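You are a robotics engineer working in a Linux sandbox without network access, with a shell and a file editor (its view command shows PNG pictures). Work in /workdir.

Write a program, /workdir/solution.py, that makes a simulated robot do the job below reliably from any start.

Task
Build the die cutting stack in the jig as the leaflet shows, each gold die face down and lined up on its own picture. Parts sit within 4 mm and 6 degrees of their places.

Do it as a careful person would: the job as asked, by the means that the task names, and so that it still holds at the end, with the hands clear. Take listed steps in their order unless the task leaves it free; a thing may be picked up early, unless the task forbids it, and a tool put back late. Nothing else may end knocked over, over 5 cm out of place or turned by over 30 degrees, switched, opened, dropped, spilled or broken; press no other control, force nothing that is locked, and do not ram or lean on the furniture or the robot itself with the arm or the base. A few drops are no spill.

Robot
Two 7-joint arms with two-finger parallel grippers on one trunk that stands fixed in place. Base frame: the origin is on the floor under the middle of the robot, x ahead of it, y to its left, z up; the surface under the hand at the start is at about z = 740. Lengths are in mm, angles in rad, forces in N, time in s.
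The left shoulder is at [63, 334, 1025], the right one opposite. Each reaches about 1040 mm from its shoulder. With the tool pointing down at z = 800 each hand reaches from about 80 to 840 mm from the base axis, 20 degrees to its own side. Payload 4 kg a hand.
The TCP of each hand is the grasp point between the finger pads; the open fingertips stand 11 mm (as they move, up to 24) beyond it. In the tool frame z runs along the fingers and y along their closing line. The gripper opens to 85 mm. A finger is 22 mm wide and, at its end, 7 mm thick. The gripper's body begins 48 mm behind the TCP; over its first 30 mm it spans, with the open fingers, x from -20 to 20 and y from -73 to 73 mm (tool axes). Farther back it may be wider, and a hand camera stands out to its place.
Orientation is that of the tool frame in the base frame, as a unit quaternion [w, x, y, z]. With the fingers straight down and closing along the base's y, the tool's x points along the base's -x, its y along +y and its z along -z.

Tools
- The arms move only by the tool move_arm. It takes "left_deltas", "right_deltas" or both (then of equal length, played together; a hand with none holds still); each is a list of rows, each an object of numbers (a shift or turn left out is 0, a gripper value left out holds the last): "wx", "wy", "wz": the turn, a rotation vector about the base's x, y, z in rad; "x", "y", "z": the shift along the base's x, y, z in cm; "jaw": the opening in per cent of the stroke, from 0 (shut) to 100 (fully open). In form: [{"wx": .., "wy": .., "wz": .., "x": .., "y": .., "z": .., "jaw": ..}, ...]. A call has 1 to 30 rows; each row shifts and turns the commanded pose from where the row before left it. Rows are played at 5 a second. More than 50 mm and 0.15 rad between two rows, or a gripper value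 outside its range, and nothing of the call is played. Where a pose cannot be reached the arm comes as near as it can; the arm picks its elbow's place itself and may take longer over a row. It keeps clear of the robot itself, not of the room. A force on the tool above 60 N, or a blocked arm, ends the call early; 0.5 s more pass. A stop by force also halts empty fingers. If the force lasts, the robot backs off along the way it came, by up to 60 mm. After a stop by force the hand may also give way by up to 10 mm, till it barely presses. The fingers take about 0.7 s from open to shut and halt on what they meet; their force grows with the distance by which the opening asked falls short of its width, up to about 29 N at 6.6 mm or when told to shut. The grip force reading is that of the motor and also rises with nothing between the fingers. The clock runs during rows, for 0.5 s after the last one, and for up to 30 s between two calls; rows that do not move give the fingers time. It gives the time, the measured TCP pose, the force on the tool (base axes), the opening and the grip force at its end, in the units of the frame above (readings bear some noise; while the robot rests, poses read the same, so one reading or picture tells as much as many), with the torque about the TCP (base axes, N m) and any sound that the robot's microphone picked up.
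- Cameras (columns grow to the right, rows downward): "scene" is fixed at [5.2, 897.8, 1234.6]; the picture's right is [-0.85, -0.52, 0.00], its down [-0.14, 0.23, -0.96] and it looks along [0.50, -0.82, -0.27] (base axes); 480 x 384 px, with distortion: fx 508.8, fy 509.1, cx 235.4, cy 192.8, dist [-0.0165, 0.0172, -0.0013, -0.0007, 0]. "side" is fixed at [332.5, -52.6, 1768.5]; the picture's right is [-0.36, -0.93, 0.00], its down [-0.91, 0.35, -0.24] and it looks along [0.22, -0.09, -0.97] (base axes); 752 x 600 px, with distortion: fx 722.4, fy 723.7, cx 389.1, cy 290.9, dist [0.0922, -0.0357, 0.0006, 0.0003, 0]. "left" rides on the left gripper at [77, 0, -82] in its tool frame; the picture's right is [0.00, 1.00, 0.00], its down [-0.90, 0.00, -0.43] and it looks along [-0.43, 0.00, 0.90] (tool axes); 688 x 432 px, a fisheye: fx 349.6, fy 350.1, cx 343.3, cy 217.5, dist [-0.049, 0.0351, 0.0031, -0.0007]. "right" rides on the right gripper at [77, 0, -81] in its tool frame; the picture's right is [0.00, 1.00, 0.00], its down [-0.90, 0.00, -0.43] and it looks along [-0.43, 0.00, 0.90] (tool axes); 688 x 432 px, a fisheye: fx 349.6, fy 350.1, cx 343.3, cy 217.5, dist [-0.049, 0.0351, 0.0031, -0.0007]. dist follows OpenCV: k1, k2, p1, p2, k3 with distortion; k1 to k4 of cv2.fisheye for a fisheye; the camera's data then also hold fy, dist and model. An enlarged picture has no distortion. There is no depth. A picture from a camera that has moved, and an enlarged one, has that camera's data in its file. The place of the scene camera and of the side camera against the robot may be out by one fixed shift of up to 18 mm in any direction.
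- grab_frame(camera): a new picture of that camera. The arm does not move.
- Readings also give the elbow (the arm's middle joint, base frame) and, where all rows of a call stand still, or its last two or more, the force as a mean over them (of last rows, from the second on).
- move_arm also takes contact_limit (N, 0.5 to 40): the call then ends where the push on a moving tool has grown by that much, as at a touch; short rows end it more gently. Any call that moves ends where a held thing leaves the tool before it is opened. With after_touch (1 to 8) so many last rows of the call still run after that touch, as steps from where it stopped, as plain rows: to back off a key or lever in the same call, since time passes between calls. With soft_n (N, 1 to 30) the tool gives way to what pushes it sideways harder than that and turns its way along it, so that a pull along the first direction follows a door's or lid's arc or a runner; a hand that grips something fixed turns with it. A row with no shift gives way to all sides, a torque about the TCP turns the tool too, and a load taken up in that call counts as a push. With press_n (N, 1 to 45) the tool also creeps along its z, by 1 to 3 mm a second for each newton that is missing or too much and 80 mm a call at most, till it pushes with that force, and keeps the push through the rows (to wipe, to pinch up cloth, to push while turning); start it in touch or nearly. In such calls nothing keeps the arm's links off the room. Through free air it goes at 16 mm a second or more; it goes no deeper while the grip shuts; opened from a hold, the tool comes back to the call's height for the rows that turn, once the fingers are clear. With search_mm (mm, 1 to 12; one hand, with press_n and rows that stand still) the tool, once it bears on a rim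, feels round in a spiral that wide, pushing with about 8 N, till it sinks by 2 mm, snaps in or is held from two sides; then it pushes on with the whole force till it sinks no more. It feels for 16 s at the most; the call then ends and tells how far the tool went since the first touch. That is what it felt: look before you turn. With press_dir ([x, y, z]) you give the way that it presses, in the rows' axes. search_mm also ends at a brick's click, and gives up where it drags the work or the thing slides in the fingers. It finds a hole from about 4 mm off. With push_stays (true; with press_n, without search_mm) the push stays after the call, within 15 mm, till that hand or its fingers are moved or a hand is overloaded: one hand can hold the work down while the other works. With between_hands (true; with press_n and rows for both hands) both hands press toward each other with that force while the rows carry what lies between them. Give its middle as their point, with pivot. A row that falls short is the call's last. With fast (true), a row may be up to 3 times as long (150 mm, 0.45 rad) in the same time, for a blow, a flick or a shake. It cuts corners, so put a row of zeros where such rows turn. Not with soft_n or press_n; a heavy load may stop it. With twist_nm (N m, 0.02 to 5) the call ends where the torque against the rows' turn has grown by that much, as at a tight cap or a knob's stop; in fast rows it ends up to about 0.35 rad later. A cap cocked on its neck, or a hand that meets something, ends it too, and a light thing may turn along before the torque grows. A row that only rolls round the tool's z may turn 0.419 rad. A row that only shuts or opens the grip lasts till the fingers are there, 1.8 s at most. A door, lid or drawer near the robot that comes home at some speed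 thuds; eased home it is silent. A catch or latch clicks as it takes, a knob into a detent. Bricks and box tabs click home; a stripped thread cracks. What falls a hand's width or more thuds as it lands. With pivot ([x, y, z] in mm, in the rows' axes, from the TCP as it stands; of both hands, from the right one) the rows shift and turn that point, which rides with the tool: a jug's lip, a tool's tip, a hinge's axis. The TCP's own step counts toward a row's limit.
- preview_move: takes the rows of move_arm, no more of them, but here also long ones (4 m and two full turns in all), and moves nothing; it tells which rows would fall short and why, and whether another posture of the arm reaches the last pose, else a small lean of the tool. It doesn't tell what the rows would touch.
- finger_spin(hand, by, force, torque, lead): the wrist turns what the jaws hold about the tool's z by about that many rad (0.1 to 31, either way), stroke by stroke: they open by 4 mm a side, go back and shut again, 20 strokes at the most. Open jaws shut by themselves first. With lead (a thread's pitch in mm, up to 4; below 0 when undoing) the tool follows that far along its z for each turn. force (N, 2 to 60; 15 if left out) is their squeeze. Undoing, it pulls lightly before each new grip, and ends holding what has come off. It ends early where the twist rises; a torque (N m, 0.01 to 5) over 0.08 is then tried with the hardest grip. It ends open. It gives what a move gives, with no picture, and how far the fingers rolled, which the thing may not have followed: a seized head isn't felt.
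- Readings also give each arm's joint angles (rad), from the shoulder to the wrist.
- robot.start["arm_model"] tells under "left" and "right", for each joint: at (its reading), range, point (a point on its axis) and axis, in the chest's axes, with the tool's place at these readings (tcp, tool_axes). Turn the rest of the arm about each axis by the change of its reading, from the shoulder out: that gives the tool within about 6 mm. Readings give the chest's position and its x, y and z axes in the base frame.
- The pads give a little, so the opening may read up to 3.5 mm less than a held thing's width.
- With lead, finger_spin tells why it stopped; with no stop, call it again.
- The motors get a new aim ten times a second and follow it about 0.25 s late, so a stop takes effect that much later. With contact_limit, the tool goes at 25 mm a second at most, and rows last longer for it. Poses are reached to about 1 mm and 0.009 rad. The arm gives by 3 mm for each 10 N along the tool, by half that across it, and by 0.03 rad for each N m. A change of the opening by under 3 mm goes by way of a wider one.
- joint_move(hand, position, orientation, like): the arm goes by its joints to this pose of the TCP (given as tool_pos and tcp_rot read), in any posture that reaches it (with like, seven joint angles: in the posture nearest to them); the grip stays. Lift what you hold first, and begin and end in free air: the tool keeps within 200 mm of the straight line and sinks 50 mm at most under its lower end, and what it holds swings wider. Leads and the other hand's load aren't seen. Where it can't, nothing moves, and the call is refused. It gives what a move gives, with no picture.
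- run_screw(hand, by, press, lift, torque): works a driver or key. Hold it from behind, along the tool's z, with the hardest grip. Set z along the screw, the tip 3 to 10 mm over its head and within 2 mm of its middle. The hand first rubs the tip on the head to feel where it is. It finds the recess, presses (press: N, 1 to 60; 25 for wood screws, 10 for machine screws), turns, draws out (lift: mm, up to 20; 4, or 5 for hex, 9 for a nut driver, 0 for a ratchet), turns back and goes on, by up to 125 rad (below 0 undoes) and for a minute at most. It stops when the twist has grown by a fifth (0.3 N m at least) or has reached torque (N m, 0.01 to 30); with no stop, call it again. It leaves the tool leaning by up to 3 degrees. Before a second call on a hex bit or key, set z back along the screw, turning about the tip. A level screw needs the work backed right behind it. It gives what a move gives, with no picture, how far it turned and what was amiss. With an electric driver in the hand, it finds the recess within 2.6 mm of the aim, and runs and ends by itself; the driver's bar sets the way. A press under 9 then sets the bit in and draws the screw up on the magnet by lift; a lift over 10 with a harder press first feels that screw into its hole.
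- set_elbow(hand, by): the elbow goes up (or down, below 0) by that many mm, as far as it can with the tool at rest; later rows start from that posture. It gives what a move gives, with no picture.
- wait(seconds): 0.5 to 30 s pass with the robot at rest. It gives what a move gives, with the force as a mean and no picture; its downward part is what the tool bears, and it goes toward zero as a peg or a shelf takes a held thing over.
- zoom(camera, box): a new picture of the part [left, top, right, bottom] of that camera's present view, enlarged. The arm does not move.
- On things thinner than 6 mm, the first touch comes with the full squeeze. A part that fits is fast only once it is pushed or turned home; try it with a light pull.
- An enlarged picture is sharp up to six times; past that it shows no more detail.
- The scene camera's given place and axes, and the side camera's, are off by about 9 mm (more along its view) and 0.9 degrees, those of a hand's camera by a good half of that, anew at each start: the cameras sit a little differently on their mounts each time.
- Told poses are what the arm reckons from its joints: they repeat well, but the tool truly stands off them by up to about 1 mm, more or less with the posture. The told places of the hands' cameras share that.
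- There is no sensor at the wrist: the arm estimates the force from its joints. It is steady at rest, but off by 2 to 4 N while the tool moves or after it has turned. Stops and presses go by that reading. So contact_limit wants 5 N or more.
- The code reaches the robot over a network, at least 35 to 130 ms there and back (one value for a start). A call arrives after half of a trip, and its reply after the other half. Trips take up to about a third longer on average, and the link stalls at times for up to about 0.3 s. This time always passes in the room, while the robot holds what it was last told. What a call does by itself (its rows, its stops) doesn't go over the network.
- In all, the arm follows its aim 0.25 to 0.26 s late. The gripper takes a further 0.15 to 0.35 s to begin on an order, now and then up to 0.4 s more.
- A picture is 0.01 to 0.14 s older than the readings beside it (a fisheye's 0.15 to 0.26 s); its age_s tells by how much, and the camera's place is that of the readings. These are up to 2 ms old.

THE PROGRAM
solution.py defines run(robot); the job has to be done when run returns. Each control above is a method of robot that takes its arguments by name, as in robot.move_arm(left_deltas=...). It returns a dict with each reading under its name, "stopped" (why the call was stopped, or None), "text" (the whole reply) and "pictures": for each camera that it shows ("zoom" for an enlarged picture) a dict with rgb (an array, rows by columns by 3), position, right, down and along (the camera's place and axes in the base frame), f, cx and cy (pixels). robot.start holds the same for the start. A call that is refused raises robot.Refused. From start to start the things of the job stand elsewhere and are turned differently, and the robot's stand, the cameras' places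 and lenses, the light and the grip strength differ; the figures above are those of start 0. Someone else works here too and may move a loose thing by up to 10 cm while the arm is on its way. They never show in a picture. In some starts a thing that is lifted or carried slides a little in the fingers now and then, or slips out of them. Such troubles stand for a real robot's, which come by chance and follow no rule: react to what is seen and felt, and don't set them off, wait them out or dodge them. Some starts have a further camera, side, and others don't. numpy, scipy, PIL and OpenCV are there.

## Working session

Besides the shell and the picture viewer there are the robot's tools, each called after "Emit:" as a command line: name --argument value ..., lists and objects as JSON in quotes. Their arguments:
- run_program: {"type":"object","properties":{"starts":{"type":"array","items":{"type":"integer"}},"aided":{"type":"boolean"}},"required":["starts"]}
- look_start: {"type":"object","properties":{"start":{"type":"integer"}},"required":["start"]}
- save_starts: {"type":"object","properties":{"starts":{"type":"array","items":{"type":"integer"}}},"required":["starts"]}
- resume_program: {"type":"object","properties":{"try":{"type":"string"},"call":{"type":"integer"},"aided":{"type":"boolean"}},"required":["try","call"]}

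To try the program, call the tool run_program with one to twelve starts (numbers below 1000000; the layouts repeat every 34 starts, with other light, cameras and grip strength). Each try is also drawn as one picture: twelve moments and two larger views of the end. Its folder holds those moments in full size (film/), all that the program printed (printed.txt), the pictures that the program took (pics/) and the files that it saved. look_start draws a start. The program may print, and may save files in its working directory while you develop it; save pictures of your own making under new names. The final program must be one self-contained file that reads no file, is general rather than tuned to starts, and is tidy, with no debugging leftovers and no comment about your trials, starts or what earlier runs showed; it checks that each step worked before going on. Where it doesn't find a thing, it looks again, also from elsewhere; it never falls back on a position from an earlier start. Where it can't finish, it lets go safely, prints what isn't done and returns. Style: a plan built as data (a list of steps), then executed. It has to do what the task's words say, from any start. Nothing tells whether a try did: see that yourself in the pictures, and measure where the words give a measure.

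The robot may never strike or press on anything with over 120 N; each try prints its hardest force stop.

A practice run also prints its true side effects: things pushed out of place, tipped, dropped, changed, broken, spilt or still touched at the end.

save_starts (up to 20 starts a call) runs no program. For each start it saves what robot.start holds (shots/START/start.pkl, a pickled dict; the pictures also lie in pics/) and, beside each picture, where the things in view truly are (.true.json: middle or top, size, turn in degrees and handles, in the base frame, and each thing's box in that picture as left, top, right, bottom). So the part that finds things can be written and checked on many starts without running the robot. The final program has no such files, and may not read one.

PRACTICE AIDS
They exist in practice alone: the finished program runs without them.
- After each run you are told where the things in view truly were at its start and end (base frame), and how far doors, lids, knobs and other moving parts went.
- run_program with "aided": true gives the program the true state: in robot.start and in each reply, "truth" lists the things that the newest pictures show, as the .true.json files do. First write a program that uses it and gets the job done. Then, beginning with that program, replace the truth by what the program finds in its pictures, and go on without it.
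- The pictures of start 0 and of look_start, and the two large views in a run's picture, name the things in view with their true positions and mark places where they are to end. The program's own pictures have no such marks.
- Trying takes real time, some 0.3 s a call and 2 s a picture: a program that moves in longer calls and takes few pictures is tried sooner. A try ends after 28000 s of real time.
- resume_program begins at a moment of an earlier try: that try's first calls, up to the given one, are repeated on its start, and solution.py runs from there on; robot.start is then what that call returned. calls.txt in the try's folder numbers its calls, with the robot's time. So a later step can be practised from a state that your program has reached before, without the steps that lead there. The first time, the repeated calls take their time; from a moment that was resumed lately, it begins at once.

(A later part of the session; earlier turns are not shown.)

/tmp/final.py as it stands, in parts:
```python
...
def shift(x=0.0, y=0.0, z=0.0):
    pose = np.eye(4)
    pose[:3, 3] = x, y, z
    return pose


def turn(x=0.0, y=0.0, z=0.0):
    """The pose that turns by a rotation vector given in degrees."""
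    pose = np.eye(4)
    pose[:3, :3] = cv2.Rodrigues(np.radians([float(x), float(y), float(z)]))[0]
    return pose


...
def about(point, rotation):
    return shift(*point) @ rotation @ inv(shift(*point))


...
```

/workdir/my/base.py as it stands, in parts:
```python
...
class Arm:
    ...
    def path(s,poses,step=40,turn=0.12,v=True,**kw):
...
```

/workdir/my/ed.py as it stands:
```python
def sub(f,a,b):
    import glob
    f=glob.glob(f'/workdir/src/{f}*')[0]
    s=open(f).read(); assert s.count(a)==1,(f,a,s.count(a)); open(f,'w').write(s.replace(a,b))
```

```bash
cd /workdir && cat src/50_hand.py src/60_job.py src/70_plan.py
```

```text
# ---------------------------------------------------------------- the hands

class Trouble(Exception):
    """A step did not go as planned."""


class Stopped(Trouble):
    """The robot ended a move early."""


def tip_reach(gap):
    """How far the fingertips stand beyond the TCP at this opening."""
    return TIP_SHUT - FINGER_LINK + np.sqrt(FINGER_LINK ** 2 - (gap / 2 - 5.0) ** 2)


def tool_boxes(gap):
    """The hand and wrist as boxes (low corner, high corner) in the tool frame."""
    tip, inner, span = tip_reach(gap), gap / 2, 64 + 9 * gap / STROKE
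    boxes = [((-38, -45, -145), (38, 45, -66)), ((-20, -span, -95), (20, span, -48)),
             ((-46, -46, -355), (46, 46, -140)), ((30, -25, -125), (112, 25, -70))]
    for half, outer, back, front in ((11, 8, tip - 38, tip), (8, 16, tip - 38, tip - 6),
                                     (20, 22, tip - 46, tip - 37), (20, 38, tip - 60, tip - 45),
                                     (20, 50, -50, tip - 59)):
        outer = min(inner + outer, span)
        boxes += [((-half, inner, back), (half, outer, front)),
                  ((-half, -outer, back), (half, -inner, front))]
    return np.array(boxes, float)


def box_corners(low, high):
    return np.array(list(product(*zip(low, high))), float)


def pointing_down(x, y, z, yaw):
    return level_pose(x, y, z, yaw) @ turn(y=180)


class Hand:
    """One arm with its gripper and its camera. Its poses are given in `frame`."""

    def __init__(self, robot, side):
        self.robot, self.side = robot, side
        self.sign = 1 if side == "left" else -1
        self.frame, self.mount = np.eye(4), np.eye(4)
        self.shoulder = np.array(SHOULDER) * [1, self.sign, 1]
        self.home = pointing_down(HOME[0], HOME[1] * self.sign, HOME[2], 90 * self.sign)
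        self.note(robot.start)
        self.aim = self.pose
        self.way_down = []
        self.lens = (robot.start["pictures"].get(side)
                     or robot.grab_frame(camera=side)["pictures"][side])
        self.camera = inv(self.pose) @ View(self.lens).pose

    def adopt_frame(self, frame):
        self.frame = self.frame @ frame
        self.pose, self.aim, self.home = (inv(frame) @ p for p in (self.pose, self.aim, self.home))
        self.shoulder = carry(inv(frame), self.shoulder)

    def note(self, reply):
        w, x, y, z = reply[self.side + "_tcp_rot"]
        spin = Rotation.from_quat([x, y, z, w]).as_rotvec(degrees=True)
        self.pose = inv(self.frame) @ shift(*reply[self.side + "_tool_pos"]) @ turn(*spin)
        self.gap = reply[self.side + "_finger_gap"]
        self.squeeze = reply[self.side + "_gripper_force"]
        self.force = np.array(reply[self.side + "_contact_force"])
        self.joints = np.array(reply[self.side + "_joint angles"])  # DEBUG

    def heading(self, pose):
        """The tool's yaw, counted so that the wrist's stop lies at the ends of the range."""
        return wrap(yaw_of(pose) + 10 * self.sign)

    def rows(self, poses, step, swing):
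        """Rows from the present aim through the poses, `step` mm and `swing` degrees at most."""
        path = [self.aim]
        for pose in poses:
            sweep = self.heading(pose) - self.heading(path[-1])
            if abs(sweep) > 150:
                halfway = turn(z=sweep / 2) @ path[-1]
                halfway[:3, 3] = (path[-1][:3, 3] + pose[:3, 3]) / 2
                path.append(halfway)
            path.append(pose)
        rows = []
        for last, pose in zip(self.frame @ path, self.frame @ path[1:]):
            way, spin = pose[:3, 3] - last[:3, 3], rotvec(pose @ inv(last))
            count = max(1, int(np.ceil(max(norm(way) / step, norm(spin) / swing))))
            numbers = np.r_[way / 10, np.radians(spin)] / count
            rows += [dict(zip(("x", "y", "z", "wx", "wy", "wz"), numbers.tolist()))
                     for _ in range(count)]
        return rows

    def play(self, rows, goal, touching=False, **options):
        """Plays the rows. In free air, the measured pose then keeps the aim from drifting."""
        rows = rows + [{"x": 0.0}] * 2
        for first in range(0, len(rows), 30):
            reply = self.robot.move_arm(**{self.side + "_deltas": rows[first:first + 30]},
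                                        **options)
            self.note(reply)
            if reply["stopped"]:
                self.aim = self.pose
                raise Stopped(reply["stopped"])
        goal = self.pose if goal is None else goal
        self.aim = goal if touching else blend(goal, self.pose, 0.4)
        distance, angle = apart(self.pose, goal)
        if distance > 8 or angle > 3:
            self.aim = self.pose
            raise Trouble(f"the {self.side} hand fell short by {distance:.0f} mm, {angle:.0f} deg")

    def move(self, *poses, step=35.0, swing=7.0, jaw=None, **options):
        """Goes through the poses; the fingers go to the opening `jaw` on the way."""
        rows = self.rows(poses, step, swing)
        if jaw is not None:
            rows[0]["jaw"] = float(np.clip(100 * jaw / STROKE, 0, 100))
        self.play(rows, poses[-1], **options)

    def touch_down(self, pose, give=2.5):
        """Sinks to the pose and on, till the arm gives by `give` mm on what lies there.

        Tells how much higher than the pose that is.
        """
        self.move(shift(z=25) @ pose, shift(z=8) @ pose, step=20)
        for depth in give + np.array([0, 1.5, 3, 4.5]):
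            self.move(shift(z=-depth) @ pose, step=3, touching=True)
            if self.pose[2, 3] - self.aim[2, 3] > give - 0.8:
                return self.pose[2, 3] - pose[2, 3]
        raise Trouble("the fingertips found nothing to bear on")

    def set_jaw(self, gap, step=STROKE):
        count = int(np.ceil(abs(gap - self.gap) / step + 1e-6))
        gaps = np.linspace(self.gap, gap, count + 1)[1:]
        self.play([{"jaw": float(np.clip(100 * g / STROKE, 0, 100))} for g in gaps], self.aim)

    def bearing(self, point):
        """The direction in which the point lies from the shoulder."""
        x, y = point[:2] - self.shoulder[:2]
        return np.degrees(np.arctan2(y, x))

    def poise(self, point, gap, yaw=None):
        """Brings the fingertips over a point; gives the pose in which they will bear on it."""
        yaw = self.bearing(point) + 180 if yaw is None else yaw
        pose = self.within_reach(pointing_down(*point[:2], point[2] + 45, yaw), point)
        half = np.array([PAD_WIDTH / 2, gap / 2 + PAD_THICKNESS, 0])
        tips = carry(pose @ shift(z=tip_reach(gap)), box_corners(-half, half))
        pose = shift(*point - tips[tips[:, 2] < tips[:, 2].min() + 0.2].mean(0)) @ pose
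        self.move(self.within_reach(shift(z=60 - min(0, point[2])) @ pose, point), jaw=gap)
        return pose

    def lift_off(self):
        with suppress(Stopped):
            self.move(shift(z=6) @ self.pose, step=10)
        self.move(shift(z=20) @ self.aim)

    def drag(self, point, gap, motion):
        """Sets the fingertips on a point of a flat thing and takes it through a short motion."""
        self.touch_down(self.poise(point, gap))
        tips = carry(inv(self.pose), point)
        self.move(motion @ self.aim, step=4, swing=3, touching=True)
        x, y, _ = carry(motion, point) - carry(self.pose, tips)
        DEBUG('drag', six(motion)[5], x, y, self.force)
        self.move(shift(0.7 * x, 0.7 * y) @ self.aim, touching=True)
        self.lift_off()

    def tow(self, path, yaw):
        """Takes a flat thing along a path under the fingertips, which follow steps in the ground."""
        start = shift(z=12) @ self.poise(path[0], 2, yaw)
        self.move(start, contact_limit=8)
        rows = self.rows([start] * 7 + [shift(*point - path[0]) @ start for point in path], 4, 3)
        self.play(rows, None, press_n=7, press_dir=[0, 0, -1])
        self.lift_off()

    def let_go(self):
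        """Takes what is held back to where it can rest, opens the fingers and draws them back."""
        with suppress(Trouble):
            if self.way_down and self.squeeze > 5 and self.gap > 0.1:
                self.move(*self.way_down, step=10, swing=3, contact_limit=8)
        self.way_down = []
        with suppress(Trouble):
            self.set_jaw(self.gap + 15)
            self.move(self.aim @ shift(z=-30))

    def swing_home(self):
        """Rises, then goes home by the joints, into the posture that all moves start from."""
        risen = shift(z=max(0, self.home[2, 3] - 60 - self.aim[2, 3])) @ self.aim
        with suppress(Trouble):
            self.move(self.within_reach(risen, risen[:3, 3]))
        pose = self.frame @ self.home
        x, y, z, w = Rotation.from_matrix(pose[:3, :3]).as_quat().tolist()
        self.note(self.robot.joint_move(hand=self.side, position=pose[:3, 3].tolist(),
                                        orientation=[w, x, y, z], like=list(HOME_POSTURE)))
        self.aim = self.pose

    def stretch(self, pose):
        """How far the wrist is from the shoulder at this pose of the tool."""
        return norm(carry(pose, (0, 0, -WRIST_LENGTH)) - self.shoulder)

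    def within_reach(self, pose, pivot):
        """The pose, leant about the pivot towards the shoulder as far as the reach demands."""
        x, y = unit(np.array(pivot[:2]) - self.shoulder[:2])
        for lean in range(60):
            leant = about(pivot, turn(y * lean, -x * lean)) @ pose
            if self.stretch(leant) < EASY_STRETCH:
                break
        return leant

    def viewpoint(self, target, eye, yaw):
        """The tool pose with the camera at target + eye and the target clear of the fingers."""
        slant = np.degrees(np.arctan2(norm(eye[:2]), eye[2])) * unit(np.cross((0, 0, 1.0), eye))
        pose = (shift(*target) @ shift(*eye) @ turn(*slant) @ turn(z=yaw)
                @ turn(y=170 + CAMERA_PITCH) @ shift(*-self.camera[:3, 3]))
        return self.within_reach(pose, target)

    def solids(self, margin=1.0):
        return [carry(self.pose, box_corners(low - margin, high + margin))
                for low, high in tool_boxes(self.gap)]

    def snap(self, target, radius):
        """An enlarged picture of what lies within `radius` mm of the target."""
        local = carry(inv(self.pose @ self.camera @ self.mount), target)
        local[2] = max(local[2], 20.0)
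        ends = (local[:2] + radius * np.array([(-1, -0.1), (1, 0.1)])) / local[2]
        angle = np.arctan(norm(ends, axis=1, keepdims=True))
        bent = angle * (1 + sum(k * angle ** (2 * n + 2) for n, k in enumerate(self.lens["dist"])))
        pixels = unit(ends) * bent * self.lens["f"] + [self.lens["cx"], self.lens["cy"]]
        size = np.array(self.lens["rgb"].shape[1::-1])
        low = np.clip(pixels.min(0), 0, size - 12)
        high = np.clip(pixels.max(0), low + 12, size)
        reply = self.robot.zoom(camera=self.side, box=[int(v) for v in (*low, *high)])
        return View(reply["pictures"]["zoom"], self.mount, self.frame)

    def look(self, target, radius, other=None):
        """Like `snap`, with this hand's fingers and the other hand masked out."""
        view, own = self.snap(target, radius), self.solids()
        view.hide([own[1]] + own[4:] + (other.solids(3.0) if other else []))
        return view


# ---------------------------------------------------------------- getting ready

class Job:
    """The two hands, and what has been seen of the work so far."""

    def __init__(self, robot):
        self.left, self.right = Hand(robot, "left"), Hand(robot, "right")
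        self.sheet = shift(z=SHEET_LEVEL + SHEET.thickness / 2)
        self.board_view = None

    def both_look(self, target, radius):
        return [self.left.look(target, radius, self.right),
                self.right.look(target, radius, self.left)]

    def clear_hands(self):
        """Both hands let go of what they may hold and go home."""
        self.board_view = None
        for hand in sorted((self.right, self.left), key=lambda hand: bool(hand.way_down)):
            with suppress(hand.robot.Refused):
                hand.let_go()
                hand.swing_home()


def find_jig(hand):
    for across, eye in ((0, (-75, 125, 405)), (-120, (-150, 0, 400)), (150, (-100, -150, 420))):
        target = (WORK_CENTRE[0], WORK_CENTRE[1] + across, TABLE_Z + 40)
        hand.move(hand.viewpoint(target, eye, -60), jaw=STROKE)
        jig = spot_jig(hand.look(target, 400))
        if jig is not None:
            return jig
    raise Trouble("the jig was not found")


def measure_jig(hand, jig):
    """Looks at the jig from five places; gives its pose and corrects the camera's mount."""
    views = []
    for x, y, z, yaw in ((-175, -100, 345, 30), (-50, -20, 295, 20), (25, -10, 310, 160),
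                         (0, 140, 300, 90), (0, -80, 290, 90)):
        hand.move(hand.viewpoint(jig[:3, 3], (x, y * hand.sign, z), yaw * hand.sign), jaw=STROKE)
        views.append(hand.look(jig[:3, 3], 185))
    hand.set_jaw(30)
    pad_view = hand.snap(carry(hand.pose, (0, 0, 10)), 35)
    pads = carry_edges(hand.pose, pad_edges(hand.gap))
    jig, mount, shares = fit_jig(views, pad_view, pads, jig, hand.mount)
    DEBUG('cal', hand.side, six(jig), six(mount), shares)
    if np.median(shares) < 0.55 or shares[-1] < 0.6:
        raise Trouble(f"the {hand.side} camera does not show the jig clearly")
    hand.mount = mount
    hand.move(hand.home, jaw=STROKE)
    return jig


def calibrate(job):
    """Each hand measures the jig for itself and from then on works in the jig's frame."""
    job.left.swing_home()
    job.right.swing_home()
    by_right = measure_jig(job.right, find_jig(job.right))
    by_left = measure_jig(job.left, by_right)
    job.right.adopt_frame(by_right)
    job.left.adopt_frame(by_left)


# ---------------------------------------------------------------- the plan

ATTEMPTS = 4
Step = namedtuple("Step", "words action arguments", defaults=[()])
PLAN = [
    Step("find the jig and calibrate the cameras on it", calibrate),
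    Step("lay the bottom plate", lay, (PLATE, 0.0)),
    Step("seat the bottom plate", seat, (PLATE, 0.0)),
    Step("feel the height of the bottom plate", feel_plate),
    Step("lay the topper sheet", lay, (SHEET, SHEET_LEVEL)),
    Step("centre the topper sheet", centre_sheet),
    *[Step(f"set the {name} die on its picture", set_die, (name,)) for name in DIES],
    Step("check all dies", check_dies),
    Step("lay the shim", lay, (SHIM, SHIM_LEVEL)),
    Step("seat the shim", seat, (SHIM, SHIM_LEVEL)),
    Step("lay the top plate", lay, (PLATE, TOP_LEVEL)),
    Step("seat the top plate", seat, (PLATE, TOP_LEVEL)),
    Step("check the finished stack", check_stack),
]


def carry_out(robot, job, step):
    """Does a step, from its beginning again if it goes wrong; tells whether it is done."""
    for _ in range(ATTEMPTS):
        STEP(job, step)
        try:
            step.action(job, *step.arguments)
            return True
        except (Trouble, robot.Refused) as trouble:
            print(f"Trying to {step.words}: {trouble}")
            job.clear_hands()
    return False


def run(robot):
    job = Job(robot)
    for number, step in enumerate(PLAN):
        if not carry_out(robot, job, step):
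            print("Not done:", "; ".join(step.words for step in PLAN[number:]))
            return
    job.clear_hands()
    print("The stack is built.")
```

```bash
cd /workdir && cat src/62_laying.py src/64_setting.py
```

```text
# ---------------------------------------------------------------- laying flat parts

RACK_SIDE = (-40.0, 280.0, 70.0)
DRAW_DEPTH, LAY_DEPTH = 28.0, 16.0
LAY_TILT = 40.0
SHEET_CREEP = 8.0


def edge_grip(part, sign, depth, lean, offset=0.0):
    """The tool's pose in a flat part's frame, at its left (+1) or right (-1) long edge."""
    return (shift(offset, sign * (part.width / 2 - depth)) @ turn(z=sign * lean)
            @ turn(x=sign * 90) @ shift(z=-TIP_SHUT))


def hinged(part, level, angle, back=0.0):
    """The part as a lid that is open by `angle`, its foot `back` mm from its final place."""
    return (shift(0, part.width / 2 - back, level) @ turn(x=-angle)
            @ shift(0, -part.width / 2, part.thickness / 2))


def lay(job, part, level):
    in_left = draw_from_rack(job, part, find_in_rack(job, part))
    in_right = hand_over(job, part, in_left)
    close_like_lid(job, part, level, in_right)


def find_in_rack(job, part):
    for left_eye, right_eye in (((0, 20, 380), (-20, -440, 350)),
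                                ((-60, -50, 400), (-120, -400, 380)),
                                ((30, 110, 400), (40, -420, 300))):
        job.right.move(job.right.viewpoint(RACK_SIDE, right_eye, 180), jaw=STROKE)
        job.left.move(job.left.viewpoint(RACK_SIDE, left_eye, 180), jaw=STROKE)
        pose = find_standing(job.both_look(RACK_SIDE, 290), part, RACK_SIDE, 230)
        if pose is not None:
            return pose
    raise Trouble(f"no {part.name} was found in the rack")


def check_standing(job, part, pose):
    views = job.both_look(carry(pose, (0, part.width / 2 - 20, 0)), 160)
    seen = fit_standing(views, part, pose, np.mean)
    if seen.share < 0.72:
        raise Trouble(f"the {part.name} is no longer where it was")
    return seen.pose


def close_on(hand, part):
    hand.set_jaw(0, 10)
    DEBUG('gripped', hand.side, hand.gap, hand.force)
    if abs(hand.gap - part.thickness) > 1.2:
        raise Trouble(f"the {hand.side} fingers did not close on the {part.name}")


def draw_from_rack(job, part, pose):
    """The left hand takes the part by its top edge; gives the part's pose in that hand."""
    hand, lifted = job.left, shift(z=PLATE.width + 20)
    for lean, offset in ((10, 0), (20, 0), (30, 0), (30, -25), (35, -50)):
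        grip = edge_grip(part, 1, DRAW_DEPTH, lean, offset)
        if hand.stretch(lifted @ pose @ grip) < EASY_STRETCH:
            break
    hand.move(shift(z=100) @ pose @ grip, shift(z=52) @ pose @ grip, jaw=30)
    pose = check_standing(job, part, pose)
    hand.move(shift(z=38) @ pose @ grip, pose @ grip, step=5, contact_limit=8)
    pose = check_standing(job, part, pose)
    close_on(hand, part)
    held = inv(hand.pose) @ pose
    hand.way_down = [lifted @ hand.pose, hand.pose]
    hand.move(shift(z=45) @ hand.way_down[1], step=8)
    hand.move(hand.way_down[0])
    return held


def measure_held(part, holder, watcher, held):
    """The part's pose in the holding hand, as the other hand sees it."""
    pose = holder.pose @ held
    for step_aside in (shift(-50, 0, 30), shift(0, 50 * watcher.sign, 0), shift()):
        view = watcher.look(pose[:3, 3], part.length / 2 + 55, holder)
        seen = find_shapes(view, face_edges(part), pose, 35, 15, spread=(5, 5, 1, 1, 0.5, 5),
                           reaches=(4, 3, 2, 1, 0.7) if part is SHEET else (5, 3, 2, 2))[0]
        DEBUG('held', holder.side, six(inv(pose) @ seen.pose), seen.share, holder.gap)
        if seen.share > 0.7:
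            return inv(holder.pose) @ seen.pose
        watcher.move(step_aside @ watcher.aim)
    raise Trouble(f"the {part.name} is not seen in the {holder.side} hand")


def watching_jig(hand):
    return hand.viewpoint((0, 0, 40), (-30, 190, 340), 180)


def hand_over(job, part, in_left):
    """The right hand takes the part by its other long edge; gives its pose in that hand."""
    left, right = job.left, job.right
    left.move(shift(left.home[0, 3] + 130, 40, 220) @ inv(in_left), step=25, swing=5)
    pose = left.pose @ measure_held(part, left, right, in_left)
    grip = pose @ edge_grip(part, -1, LAY_DEPTH, 15)
    right.move(grip @ shift(z=-60), jaw=40)
    right.move(grip, step=15)
    close_on(right, part)
    held = inv(right.pose) @ pose
    left.set_jaw(40)
    left.way_down = []
    left.move(left.aim @ shift(z=-70), watching_jig(left), jaw=STROKE)
    return held


def close_like_lid(job, part, level, held):
    """Stands the part on its left edge, then lowers its right edge on the lower finger."""
    hand, tilt = job.right, np.radians(LAY_TILT)
    back = SHEET_CREEP if part is SHEET else max(0, part.thickness * np.sin(tilt) - 0.5)
    standing = hinged(part, level, LAY_TILT, back)
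    hand.way_down = [shift(0, -10, 70) @ standing @ inv(held), standing @ inv(held)]
    hand.move(hand.way_down[0], shift(0, -3, 24) @ hand.way_down[1], step=20, swing=4)
    tool = standing @ inv(measure_held(part, hand, job.left, held))
    hand.move(shift(0, -3, 24) @ tool, shift(z=1) @ tool, step=4, swing=2)
    DEBUG('down', hand.force)

    def tip(gap):
        return carry(tool, (-PAD_WIDTH / 2, gap / 2, tip_reach(gap)))

    def edge(angle):
        return carry(hinged(part, level, angle, back * angle / LAY_TILT),
                     (0, -part.width / 2, -part.thickness / 2))

    under = tip(part.thickness) - edge(LAY_TILT)
    gap = (part.thickness + 4 - under[2]) / np.cos(tilt)
    lowest = level + 7.5 * np.cos(tilt) + 2
    path = [edge(angle) + under for angle in np.arange(LAY_TILT - 10, 0, -1.0)]
    path = [point for point in path if point[2] > lowest][::-3][::-1]
    x, outside = under[0], -POCKET[1] - 0.5
    way_out = [(x, outside + 7.5 * np.sin(tilt), lowest), (x, outside, level + 2),
               (x, outside - 5, level + 2)]
    hand.way_down = []
    hand.set_jaw(gap, 4)
    hand.move(*[shift(*point - tip(gap)) @ tool for point in path], step=10)
    hand.move(*[shift(*point - tip(gap)) @ tool for point in way_out], step=1.5)
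    hand.move(shift(0, -25, 10) @ hand.aim, shift(0, -40, 130) @ hand.aim)


def slide_to_middle(hand, pose):
    """Slides a flat part from this pose to the middle of the jig, with two fingertips."""
    x, y, yaw = *pose[:2, 3], yaw_of(pose)
    hand.drag(carry(pose, (-24, 0, 0)), 60, turn(z=-0.3 * yaw) @ inv(level_pose(x, y, 0, yaw)))


def seat(job, part, level):
    """Sees that a plate or the shim lies level in the pocket; slides it in if it does not."""
    home, rim = shift(z=level + part.thickness / 2), rim_edges(part, 1.2)
    loosely = dict(spread=(3, 3, 3, 3, 3, 3), reaches=(7, 5, 4, 3), strength=stripe(2.5))
    for eye in ((0, -60, 270), (-60, -90, 280), (10, -30, 300)) * 2:
        job.left.move(watching_jig(job.left), jaw=STROKE)
        job.right.move(job.right.viewpoint((0, 0, 0), eye, 180), jaw=STROKE)
        views = job.both_look(home[:3, 3], part.length / 2 + 50)
        pose = find_shapes(views[1], rim, home, 40, 20, **loosely)[0].pose
        pose, share = fit_shape(views, rim, pose, **loosely)
        DEBUG('laid', part.name, six(inv(home) @ pose), share)
        if share > 0.8:
            distance, angle = apart(pose, home)
            if distance < 4.5 and angle < 2.2:
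                job.left.move(job.left.home)
                return
            slide_to_middle(job.right, pose @ shift(z=part.thickness / 2))
    raise Trouble(f"the {part.name} does not lie in the pocket")


def feel_plate(job):
    """Touches the bottom plate; its height corrects what the right camera has told."""
    hand = job.right
    higher = hand.touch_down(hand.poise(np.array([-50, -20, PLATE.thickness]), 20))
    hand.lift_off()
    DEBUG('felt', higher, hand.frame[2, 3] + higher)
    if abs(higher) > 4.5:
        raise Trouble("the bottom plate does not lie flat in the jig")
    hand.adopt_frame(shift(z=higher))
    hand.mount = inv(hand.camera) @ shift(z=-higher) @ hand.camera @ hand.mount


def look_at_sheet(job, covered):
    """Measures the sheet by its print, or by its rim once that is covered; gives the view."""
    hand = job.right
    for eye in ((10, 0, 210), (-50, -40, 230), (20, -60, 250)):
        hand.move(hand.viewpoint((0, 0, 0), eye, 180), jaw=STROKE)
        view = hand.look((0, 0, 0), 120)
        if covered:
            seen = find_shapes(view, rim_edges(SHEET), job.sheet, 15, 8, reaches=(3, 2, 2),
                               strength=fading(1, -1, 0))
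        else:
            seen = find_shapes(view, print_edges(), job.sheet, 45, 20)
        DEBUG('sheet', six(seen[0].pose)[[0, 1, 5]], seen[0].share)
        if seen[0].share > 0.6:
            job.sheet = seen[0].pose
            return view
    raise Trouble("the topper sheet is not seen on the plate")


def centre_sheet(job):
    job.left.move(job.left.home)
    for tolerance in (1.0, 1.0, 1.2, 1.2, 1.5, 2.0):
        look_at_sheet(job, covered=False)
        if max(norm(job.sheet[:2, 3]), abs(yaw_of(job.sheet)) * 1.5) < tolerance:
            return
        slide_to_middle(job.right, job.sheet)
    raise Trouble("the topper sheet could not be centred")


# ---------------------------------------------------------------- setting dies

BOARD_SIDE = (-40.0, -280.0, PEG_TOP + DIE_THICKNESS)
DIE_DEPTH = 4.5
CARRY_HEIGHT = 32.0


def die_goal(job, name):
    return job.sheet @ picture_pose(name) @ shift(z=DIE_THICKNESS)


def set_die(job, name):
    goal = die_goal(job, name)
    pose = find_die(job, name)
    if pose[2, 3] < 0:
        release_die(job.right, name, goal, pick_die(job.right, name, pose, goal))
        pose = goal
    line_up(job.right, name, pose, goal)


def find_die(job, name):
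    """The die's pose on its peg or, if it has left that, on the stack."""
    hand = job.right
    for eye in ((0, 40, 400), (-130, 0, 380), (40, -110, 380), (-60, 120, 340)):
        if job.board_view is None:
            hand.move(hand.viewpoint(BOARD_SIDE, eye, -120), jaw=STROKE)
            job.board_view = hand.look(BOARD_SIDE, 280)
            job.board_view.hide([box_corners((*-POCKET, 0), (*POCKET, SHIM_LEVEL))])
        pose = spot_die(job.board_view, name, shift(*BOARD_SIDE), 260)
        if pose is not None:
            return pose
        job.board_view = None
    for eye in ((10, 0, 230), (-60, -60, 230)):
        hand.move(hand.viewpoint((0, 0, 0), eye, 180), jaw=STROKE)
        pose = spot_die(hand.look((0, 0, 0), 130), name, shift(z=SHIM_LEVEL), 115,
                        strength=GOLD_ON_PAPER)
        if pose is not None:
            return pose
    raise Trouble(f"the {name} die was not found")


def check_die(hand, name, pose, radius):
    pose = spot_die(hand.look(pose[:3, 3], 35 + radius), name, pose, radius, 20)
    if pose is None:
        raise Trouble(f"the {name} die is no longer where it was")
    return pose


def pick_die(hand, name, pose, goal):
    """Takes the die by its rim and lifts it; gives the die's pose in the hand."""
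    middle, width, opening = die_grip(name)
    grips = [middle @ pointing_down(0, 0, tip_reach(width) - DIE_DEPTH, yaw) for yaw in (0, 180)]
    grip = min(grips, key=lambda grip: max(abs(hand.heading(end @ grip)) for end in (pose, goal)))
    hand.move(shift(z=55) @ pose @ grip, jaw=opening)
    pose = check_die(hand, name, pose, 15)
    hand.move(shift(z=25) @ pose @ grip)
    hand.move(pose @ grip, step=5, contact_limit=8)
    pose = check_die(hand, name, pose, 4)
    hand.set_jaw(width - 3.5, 4)
    if hand.squeeze < 10:
        hand.set_jaw(hand.gap - 3.5)
    DEBUG('die grip', width, hand.gap, hand.squeeze)
    if hand.squeeze < 6:
        raise Trouble(f"the fingers did not close on the {name} die")
    held = inv(hand.pose) @ pose
    hand.way_down = [shift(z=CARRY_HEIGHT - pose[2, 3]) @ hand.pose, hand.pose]
    hand.move(hand.way_down[0], step=15)
    pose = hand.pose @ held
    seen = spot_die(hand.look(pose[:3, 3], 38), name, pose, 8, 20, spread=(3, 3, 1, 2, 2, 6))
    DEBUG('die held', six(inv(pose) @ seen) if seen is not None else None, hand.gap)
    return held if seen is None else inv(hand.pose) @ seen


def release_die(hand, name, goal, held):
    """Brings the die just above its picture and lets go; the fingers keep off the sheet."""
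    level = level_pose(*held[:3, 3], yaw_of(held)) @ turn(x=180)
    above = shift(z=15) @ goal
    tool = hand.within_reach(above @ inv(level), above[:3, 3])
    corners = np.vstack([*(box_corners(*box) for box in tool_boxes(hand.gap + 6)),
                         carry(held, die_edges(name)[:, :3])])
    tool = shift(z=goal[2, 3] + 1.7 - carry(tool, corners)[:, 2].min()) @ tool
    hand.move(shift(z=CARRY_HEIGHT - 10) @ tool, shift(z=8) @ tool)
    hand.way_down = [tool]
    hand.move(tool, step=4)
    DEBUG('at release', six(inv(tool) @ hand.pose), hand.gap, hand.squeeze)
    gap = hand.gap
    hand.set_jaw(gap)
    hand.set_jaw(gap + 6)
    hand.way_down = []
    hand.move(shift(z=15) @ hand.aim, hand.within_reach(shift(z=55) @ hand.aim, goal[:3, 3]),
              step=15)


def lined_up(pose, goal, slack):
    distance, angle = apart(pose, goal)
    return distance < 1.5 * slack and angle < 2.5 * slack


def line_up(hand, name, pose, goal):
    """Looks at the die on the sheet, and slides it under the fingertips until it is in place."""
    for looks, eye in enumerate((None, *((30, 0, 170), (-30, -50, 180), (0, 20, 190)) * 3)):
        if eye:
            hand.move(hand.viewpoint(pose[:3, 3], eye, -160), jaw=60)
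        seen = spot_die(hand.look(pose[:3, 3], 50), name, pose, 25, 180 if eye else 30,
                        strength=GOLD_ON_PAPER)
        if seen is None:
            continue
        DEBUG('die set' if eye is None else 'die slid', name, six(inv(goal) @ seen)[[0, 1, 5]], 1)
        if lined_up(seen, goal, slack=1 + 0.1 * looks):
            return
        spin = np.clip(1.3 * yaw_of(inv(seen) @ goal), -40, 40)
        way = goal[:3, 3] - seen[:3, 3]
        hand.drag(seen[:3, 3], 6, [shift(*way[:2]) @ about(seen[:3, 3], turn(z=spin))])
        pose = goal
    raise Trouble(f"the {name} die is not lined up on its picture")


def dies_amiss(job, view, names, slack):
    """Those of the dies that the view does not show on their pictures."""
    amiss = []
    for name in names:
        goal = die_goal(job, name)
        pose = spot_die(view, name, goal, 8, 15, strength=GOLD_ON_PAPER)
        DEBUG('die check', name, six(inv(goal) @ pose)[[0, 1, 5]] if pose is not None else None)
        if pose is None or not lined_up(pose, goal, slack):
            amiss.append(name)
    return amiss


def check_dies(job):
    """Looks at all dies once more before they are covered, and lines up those that have moved."""
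    for name in dies_amiss(job, look_at_sheet(job, covered=True), DIES, slack=1.3):
        line_up(job.right, name, die_goal(job, name), die_goal(job, name))


def check_stack(job):
    """Looks at the dies through the top plate and the shim."""
    hand, amiss = job.right, list(DIES)
    for eye in ((10, 0, 210), (-50, -40, 230), (20, -60, 250)):
        hand.move(hand.viewpoint((0, 0, 0), eye, 180), jaw=STROKE)
        amiss = dies_amiss(job, hand.look((0, 0, 0), 120), amiss, slack=2.4)
        if not amiss:
            return
    raise Trouble("not seen in place: " + ", ".join(amiss))
```

```bash
cd /workdir && cat > my/t.py <<'EOF'
import sys; sys.path.insert(0,'my')
from ed import sub
sub('64', "[shift(*way[:2]) @ about(seen[:3, 3], turn(z=spin))])", "shift(*way[:2]) @ about(seen[:3, 3], turn(z=spin)))")
EOF
python3 my/t.py && my/mk.sh && cat my/dev.py my/mk.sh my/judge.py my/errs.py my/lib.py my/state.py my/final.py
```

```text
import pickle,time,builtins
np.set_printoptions(precision=2, suppress=True, linewidth=190)
LOG=open('log.txt','w'); SPY=[None]
def P(*a):
    builtins.print(*[round(float(x),2) if isinstance(x,(float,np.floating)) else x for x in a],file=LOG); LOG.flush()
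def print(*a):
    P('PRINT',*a); builtins.print(' '.join(map(str,a))[:90])
def DEBUG(*a): P(' ',SPY[0].n,*a)
class Spy:
    def __init__(s,robot):
        s.r=robot; s.start=robot.start; s.Refused=robot.Refused; s.truth=robot.start.get('truth'); s.n=0; s.last=robot.start; SPY[0]=s; s.rec=[]
    def __getattr__(s,k):
        def f(**kw):
            s.n+=1; r=getattr(s.r,k)(**kw)
            if r.get('truth') and r['pictures']: s.truth=r['truth']
            if 'time_s' in r: s.last=r
            if r.get('stopped'): P('  STOP',s.n,k,r['stopped'])
            for key in r:
                if k not in ('zoom','grab_frame','preview_move') and key not in s.start and key!='truth' and 'joints allow' not in key and 'mean force' not in key and not key.startswith('stopped'): P('  NOTE',s.n,key,'::',r[key] if r[key]!=key else '')
            s.rec.append((k,kw,{a:b for a,b in r.items() if a!='pictures'}))
            return r
        return f
    def tr(s,name): return [t for t in s.truth or [] if name in t['name']]
    def show(s,*names):
        for n in names:
            for t in s.tr(n): P('    T',t['name'],t['centre'],t['yaw'],t['tilt'],t['foot_top_z'])
def TRUTH(hand,name,pose):
    p=hand.frame@pose; ts=SPY[0].tr(name.split()[0] if 'green' in name else name)
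    if ts:
        t=min(ts,key=lambda t:norm(t['centre']-p[:3,3])); P('      truth',name,t['centre'],t['yaw'],t['tilt'],'diff',t['centre']-p[:3,3])
def SHOW(v,edges,pose):
    im=np.ascontiguousarray(np.clip(v.rgb*(0.7+0.3*v.clear[...,None]),0,255).astype(np.uint8)[...,::-1])
    for u in v.project(carry(pose,edges[:,:3])):
        if abs(u).max()<5000: cv2.circle(im,(int(u[0]*16),int(u[1]*16)),14,(0,0,255),-1,cv2.LINE_AA,4)
    cv2.imwrite(f'show{SPY[0].n:03d}.jpg',im)
def STEP(job,step):
    P('STEP',SPY[0].n,step.words,SPY[0].last['time_s'],time.process_time())
    st={k:v for k,v in vars(job).items() if k not in('left','right','board_view','robot') and not callable(v)}
    STATES[SPY[0].n]=dict(step=PLAN.index(step),job=st,hands={h.side:(h.frame,h.mount,h.aim) for h in (job.left,job.right)})
    pickle.dump(STATES,open('states.pkl','wb'))
STATES={}
def six(p): return np.r_[p[:3,3],rotvec(p)]
def guard(f):
    def g(robot):
        robot=Spy(robot)
        try: f(robot)
        except Exception:
            import traceback; P(traceback.format_exc()[-700:]); builtins.print('EXC')
        P('END',robot.n); pickle.dump(robot.rec,open('rec.pkl','wb'))
    return g
#!/bin/bash
cd /workdir; cat src/*.py my/dev.py "$@" > solution.py; echo "run=guard(run)" >> solution.py
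# usage: judge.py RUNPREFIX : final truth from rec.pkl of aided runs
from lib import *
for d in sorted(glob.glob(f'/workdir/runs/{sys.argv[1]}_*')):
    rec=pickle.load(open(d+'/rec.pkl','rb')); T={}; plates=[]
    for k,kw,r in rec:
        for t in r.get('truth') or []: T[t['name']]=t
        pl=[t for t in r.get('truth') or [] if 'green' in t['name']]
        if pl: plates=pl
    p=min(plates,key=lambda t:t['centre'][2]); J=level_pose(*p['centre'],wrap(p['yaw']+90,180)); o=[]
    for n,t in T.items():
        key=[k for k in DIES if k in n]
        if key or 'sheet' in n or 'shim' in n or 'green' in n:
            if 'green' in n: t=max(plates,key=lambda t:t['centre'][2])
            g=J@picture_pose(key[0]) if key else J@turn(z=-90)
            o.append(f"{(key[0] if key else n).split()[-1][:5]} {norm(t['centre'][:2]-g[:2,3]):.0f}/{wrap(t['yaw']-yaw_of(g),180):.0f}"+(f" z{t['centre'][2]:.0f}" if not key else ''))
    print(d.split('/')[-1],len(rec),'|'.join(o))
from lib import *
E={}
for d in sorted(sum([glob.glob(f'/workdir/runs/{a}_*') for a in sys.argv[1:]],[])):
    rec=pickle.load(open(d+'/rec.pkl','rb')); T={}
    for k,kw,r in rec:
        for t in r.get('truth') or []: T[t['name']]=t
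    s=[t for n,t in T.items() if 'sheet' in n][0]; c=np.array(s['centre'][:2]); J=np.round((c-[633,-10])/50)*50+[633,-10]
    if s['centre'][2]>800: continue
    E.setdefault('sheet',[]).append([*(c-J),0,0,wrap(s['yaw']+90)])
    for k in DIES:
        t=[t for n,t in T.items() if k in n][0]; p=DIES[k].picture; e=np.array(t['centre'][:2])-p[:2]
        if norm(e-J)<10: E.setdefault(k,[]).append([*(e-J),*(e-c),wrap(t['yaw']-p[2])])
for k,v in E.items(): v=np.array(v); print(k[:9].ljust(9),len(v),'mean',v.mean(0),'sd',v.std(0)[[0,1,4]],'max jig/sheet/deg',norm(v[:,:2],axis=1).max().round(1),norm(v[:,2:4],axis=1).max().round(1),abs(v[:,4]).max())
import glob,pickle,json,sys,re,time
sys.path.insert(0,'/workdir/my')
for _f in sorted(glob.glob('/workdir/src/*.py')): exec(compile(open(_f).read(),_f,'exec'))
from mont import mont
np.set_printoptions(precision=2, suppress=True, linewidth=170)
def pic(f):
    f=f[:-4] if f.endswith('.png') else f
    d=json.load(open(f+'.json')); d['rgb']=cv2.imread(f+'.png')[...,::-1].copy(); return d
def draw(v,pts=(),col=(255,0,0),im=None,r=1):
    im=np.ascontiguousarray(np.clip(v.rgb*(0.6+0.4*v.clear[...,None]),0,255).astype(np.uint8)[...,::-1]) if im is None else im
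    if len(pts):
        for u in v.project(np.asarray(pts)[:,:3]):
            if abs(u).max()<5000: cv2.circle(im,(int(u[0]*16),int(u[1]*16)),int(r*16),col,-1,cv2.LINE_AA,4)
    return im
def undist(d,f=None,size=None):
    K=np.array([[d['f'],0,d['cx']],[0,d['fy'],d['cy']],[0,0,1.]]); h,w=d['rgb'].shape[:2]; f=f or d['f']; w,h=size or (w,h)
    N=np.array([[f,0,w/2],[0,f,h/2],[0,0,1.]])
    m=(cv2.fisheye.initUndistortRectifyMap if d['model']=='fisheye' else cv2.initUndistortRectifyMap)(K,np.array(d['dist'],float),np.eye(3),N,(w,h),cv2.CV_32FC1)
    return dict(d,rgb=cv2.remap(d['rgb'],*m,cv2.INTER_LINEAR),f=f,cx=w/2,cy=h/2)
def truth(s):
    th={}
    for c in ['side','scene','left','right']:
        for t in json.load(open(f'/workdir/shots/{s}/pics/000_{c}.true.json'))['things']: th[(t['name'],tuple(t['centre']))]=t
    return list(th.values())
def six(p): return np.r_[p[:3,3],rotvec(p)]
def logof(run): return pickle.load(open(f'/workdir/runs/{run}/log.pkl','rb'))
def cal_of(run):
    o={}
    for l in open(f'runs/{run}/log.txt'):
        if l.startswith(('right [','left [')):
            a,b=[np.array(x.split(),float) for x in re.findall(r'\[(.*?)\]',l)]; o[l.split()[0]]=(nudge(a),nudge(b))
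    return o
DEBUG=SHOW=TRUTH=lambda *a:None

class Run:
    "views of a dev run by call number"
    def __init__(s,run):
        s.d=glob.glob(f'/workdir/runs/{run}')[0]; s.rec=pickle.load(open(s.d+'/rec.pkl','rb')); s.S=pickle.load(open(s.d+'/states.pkl','rb'))
        s.z=dict(zip([i for i,r in enumerate(s.rec,1) if r[0]=='zoom'],sorted(glob.glob(s.d+'/pics/*_zoom.png'),key=lambda f:int(f.split('/')[-1].split('_')[0]))))
    def state(s,n): return s.S[max(c for c in s.S if c<n)]
    def reading(s,n): return next(r[2] for r in s.rec[:n][::-1] if 'time_s' in r[2])
    def hand(s,n,side):
        h=Hand.__new__(Hand); h.side=side; h.frame,h.mount,_=s.state(n)['hands'][side]; h.note(s.reading(n)); return h
    def view(s,n):
        side=s.rec[n-1][1]['camera']; h=s.hand(n,side); o=s.hand(n,'left' if side=='right' else 'right')
        v=View(pic(s.z[n]),h.mount,h.frame); own=h.solids(); v.hide([own[1]]+own[4:]+o.solids(3.0)); return v
    def truth(s,n,name): return [t for t in s.rec[n-1][2].get('truth',[]) if name in t['name']]
# usage: state.py RUN CALL [go] -> my/st.py defining restore(robot) (and run, if go)
import pickle,sys,numpy as np,base64
S=pickle.load(open(f'/workdir/runs/{sys.argv[1]}/states.pkl','rb')); n=int(sys.argv[2]); k=max(c for c in S if c<=n)
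out=f'''
import base64
ST=pickle.loads(base64.b64decode({base64.b64encode(pickle.dumps(S[k]))!r}))
_Job=Job
def restore(robot):
    job=_Job(robot); vars(job).update(ST['job'])
    for h in (job.left,job.right):
        f,m,a=ST['hands'][h.side]; h.adopt_frame(f); h.mount=m
        if apart(a,h.pose)[0]<4: h.aim=a
    return job
'''
if len(sys.argv)>3: out+=f"Job=restore; PLAN[:]=PLAN[ST['step']:][:{sys.argv[3]}]\n"
open('/workdir/my/st.py','w').write(out); print(k,{c:S[c]['step'] for c in S})
# builds the final solution.py without debug lines
import glob,re,subprocess,sys
s=''.join(open(f).read() for f in sorted(glob.glob('/workdir/src/*.py')))
out=[l for l in s.split('\n') if not re.match(r'\s*(DEBUG|SHOW|TRUTH|STEP)\(',l) and not l.endswith('# DEBUG')]
dst=sys.argv[1] if len(sys.argv)>1 else '/workdir/solution.py'
open(dst,'w').write('\n'.join(out)); compile('\n'.join(out),dst,'exec')
print(len(out),'lines; long:',[i+1 for i,l in enumerate(out) if len(l)>100])
subprocess.run(['python3','-m','pyflakes',dst])
```

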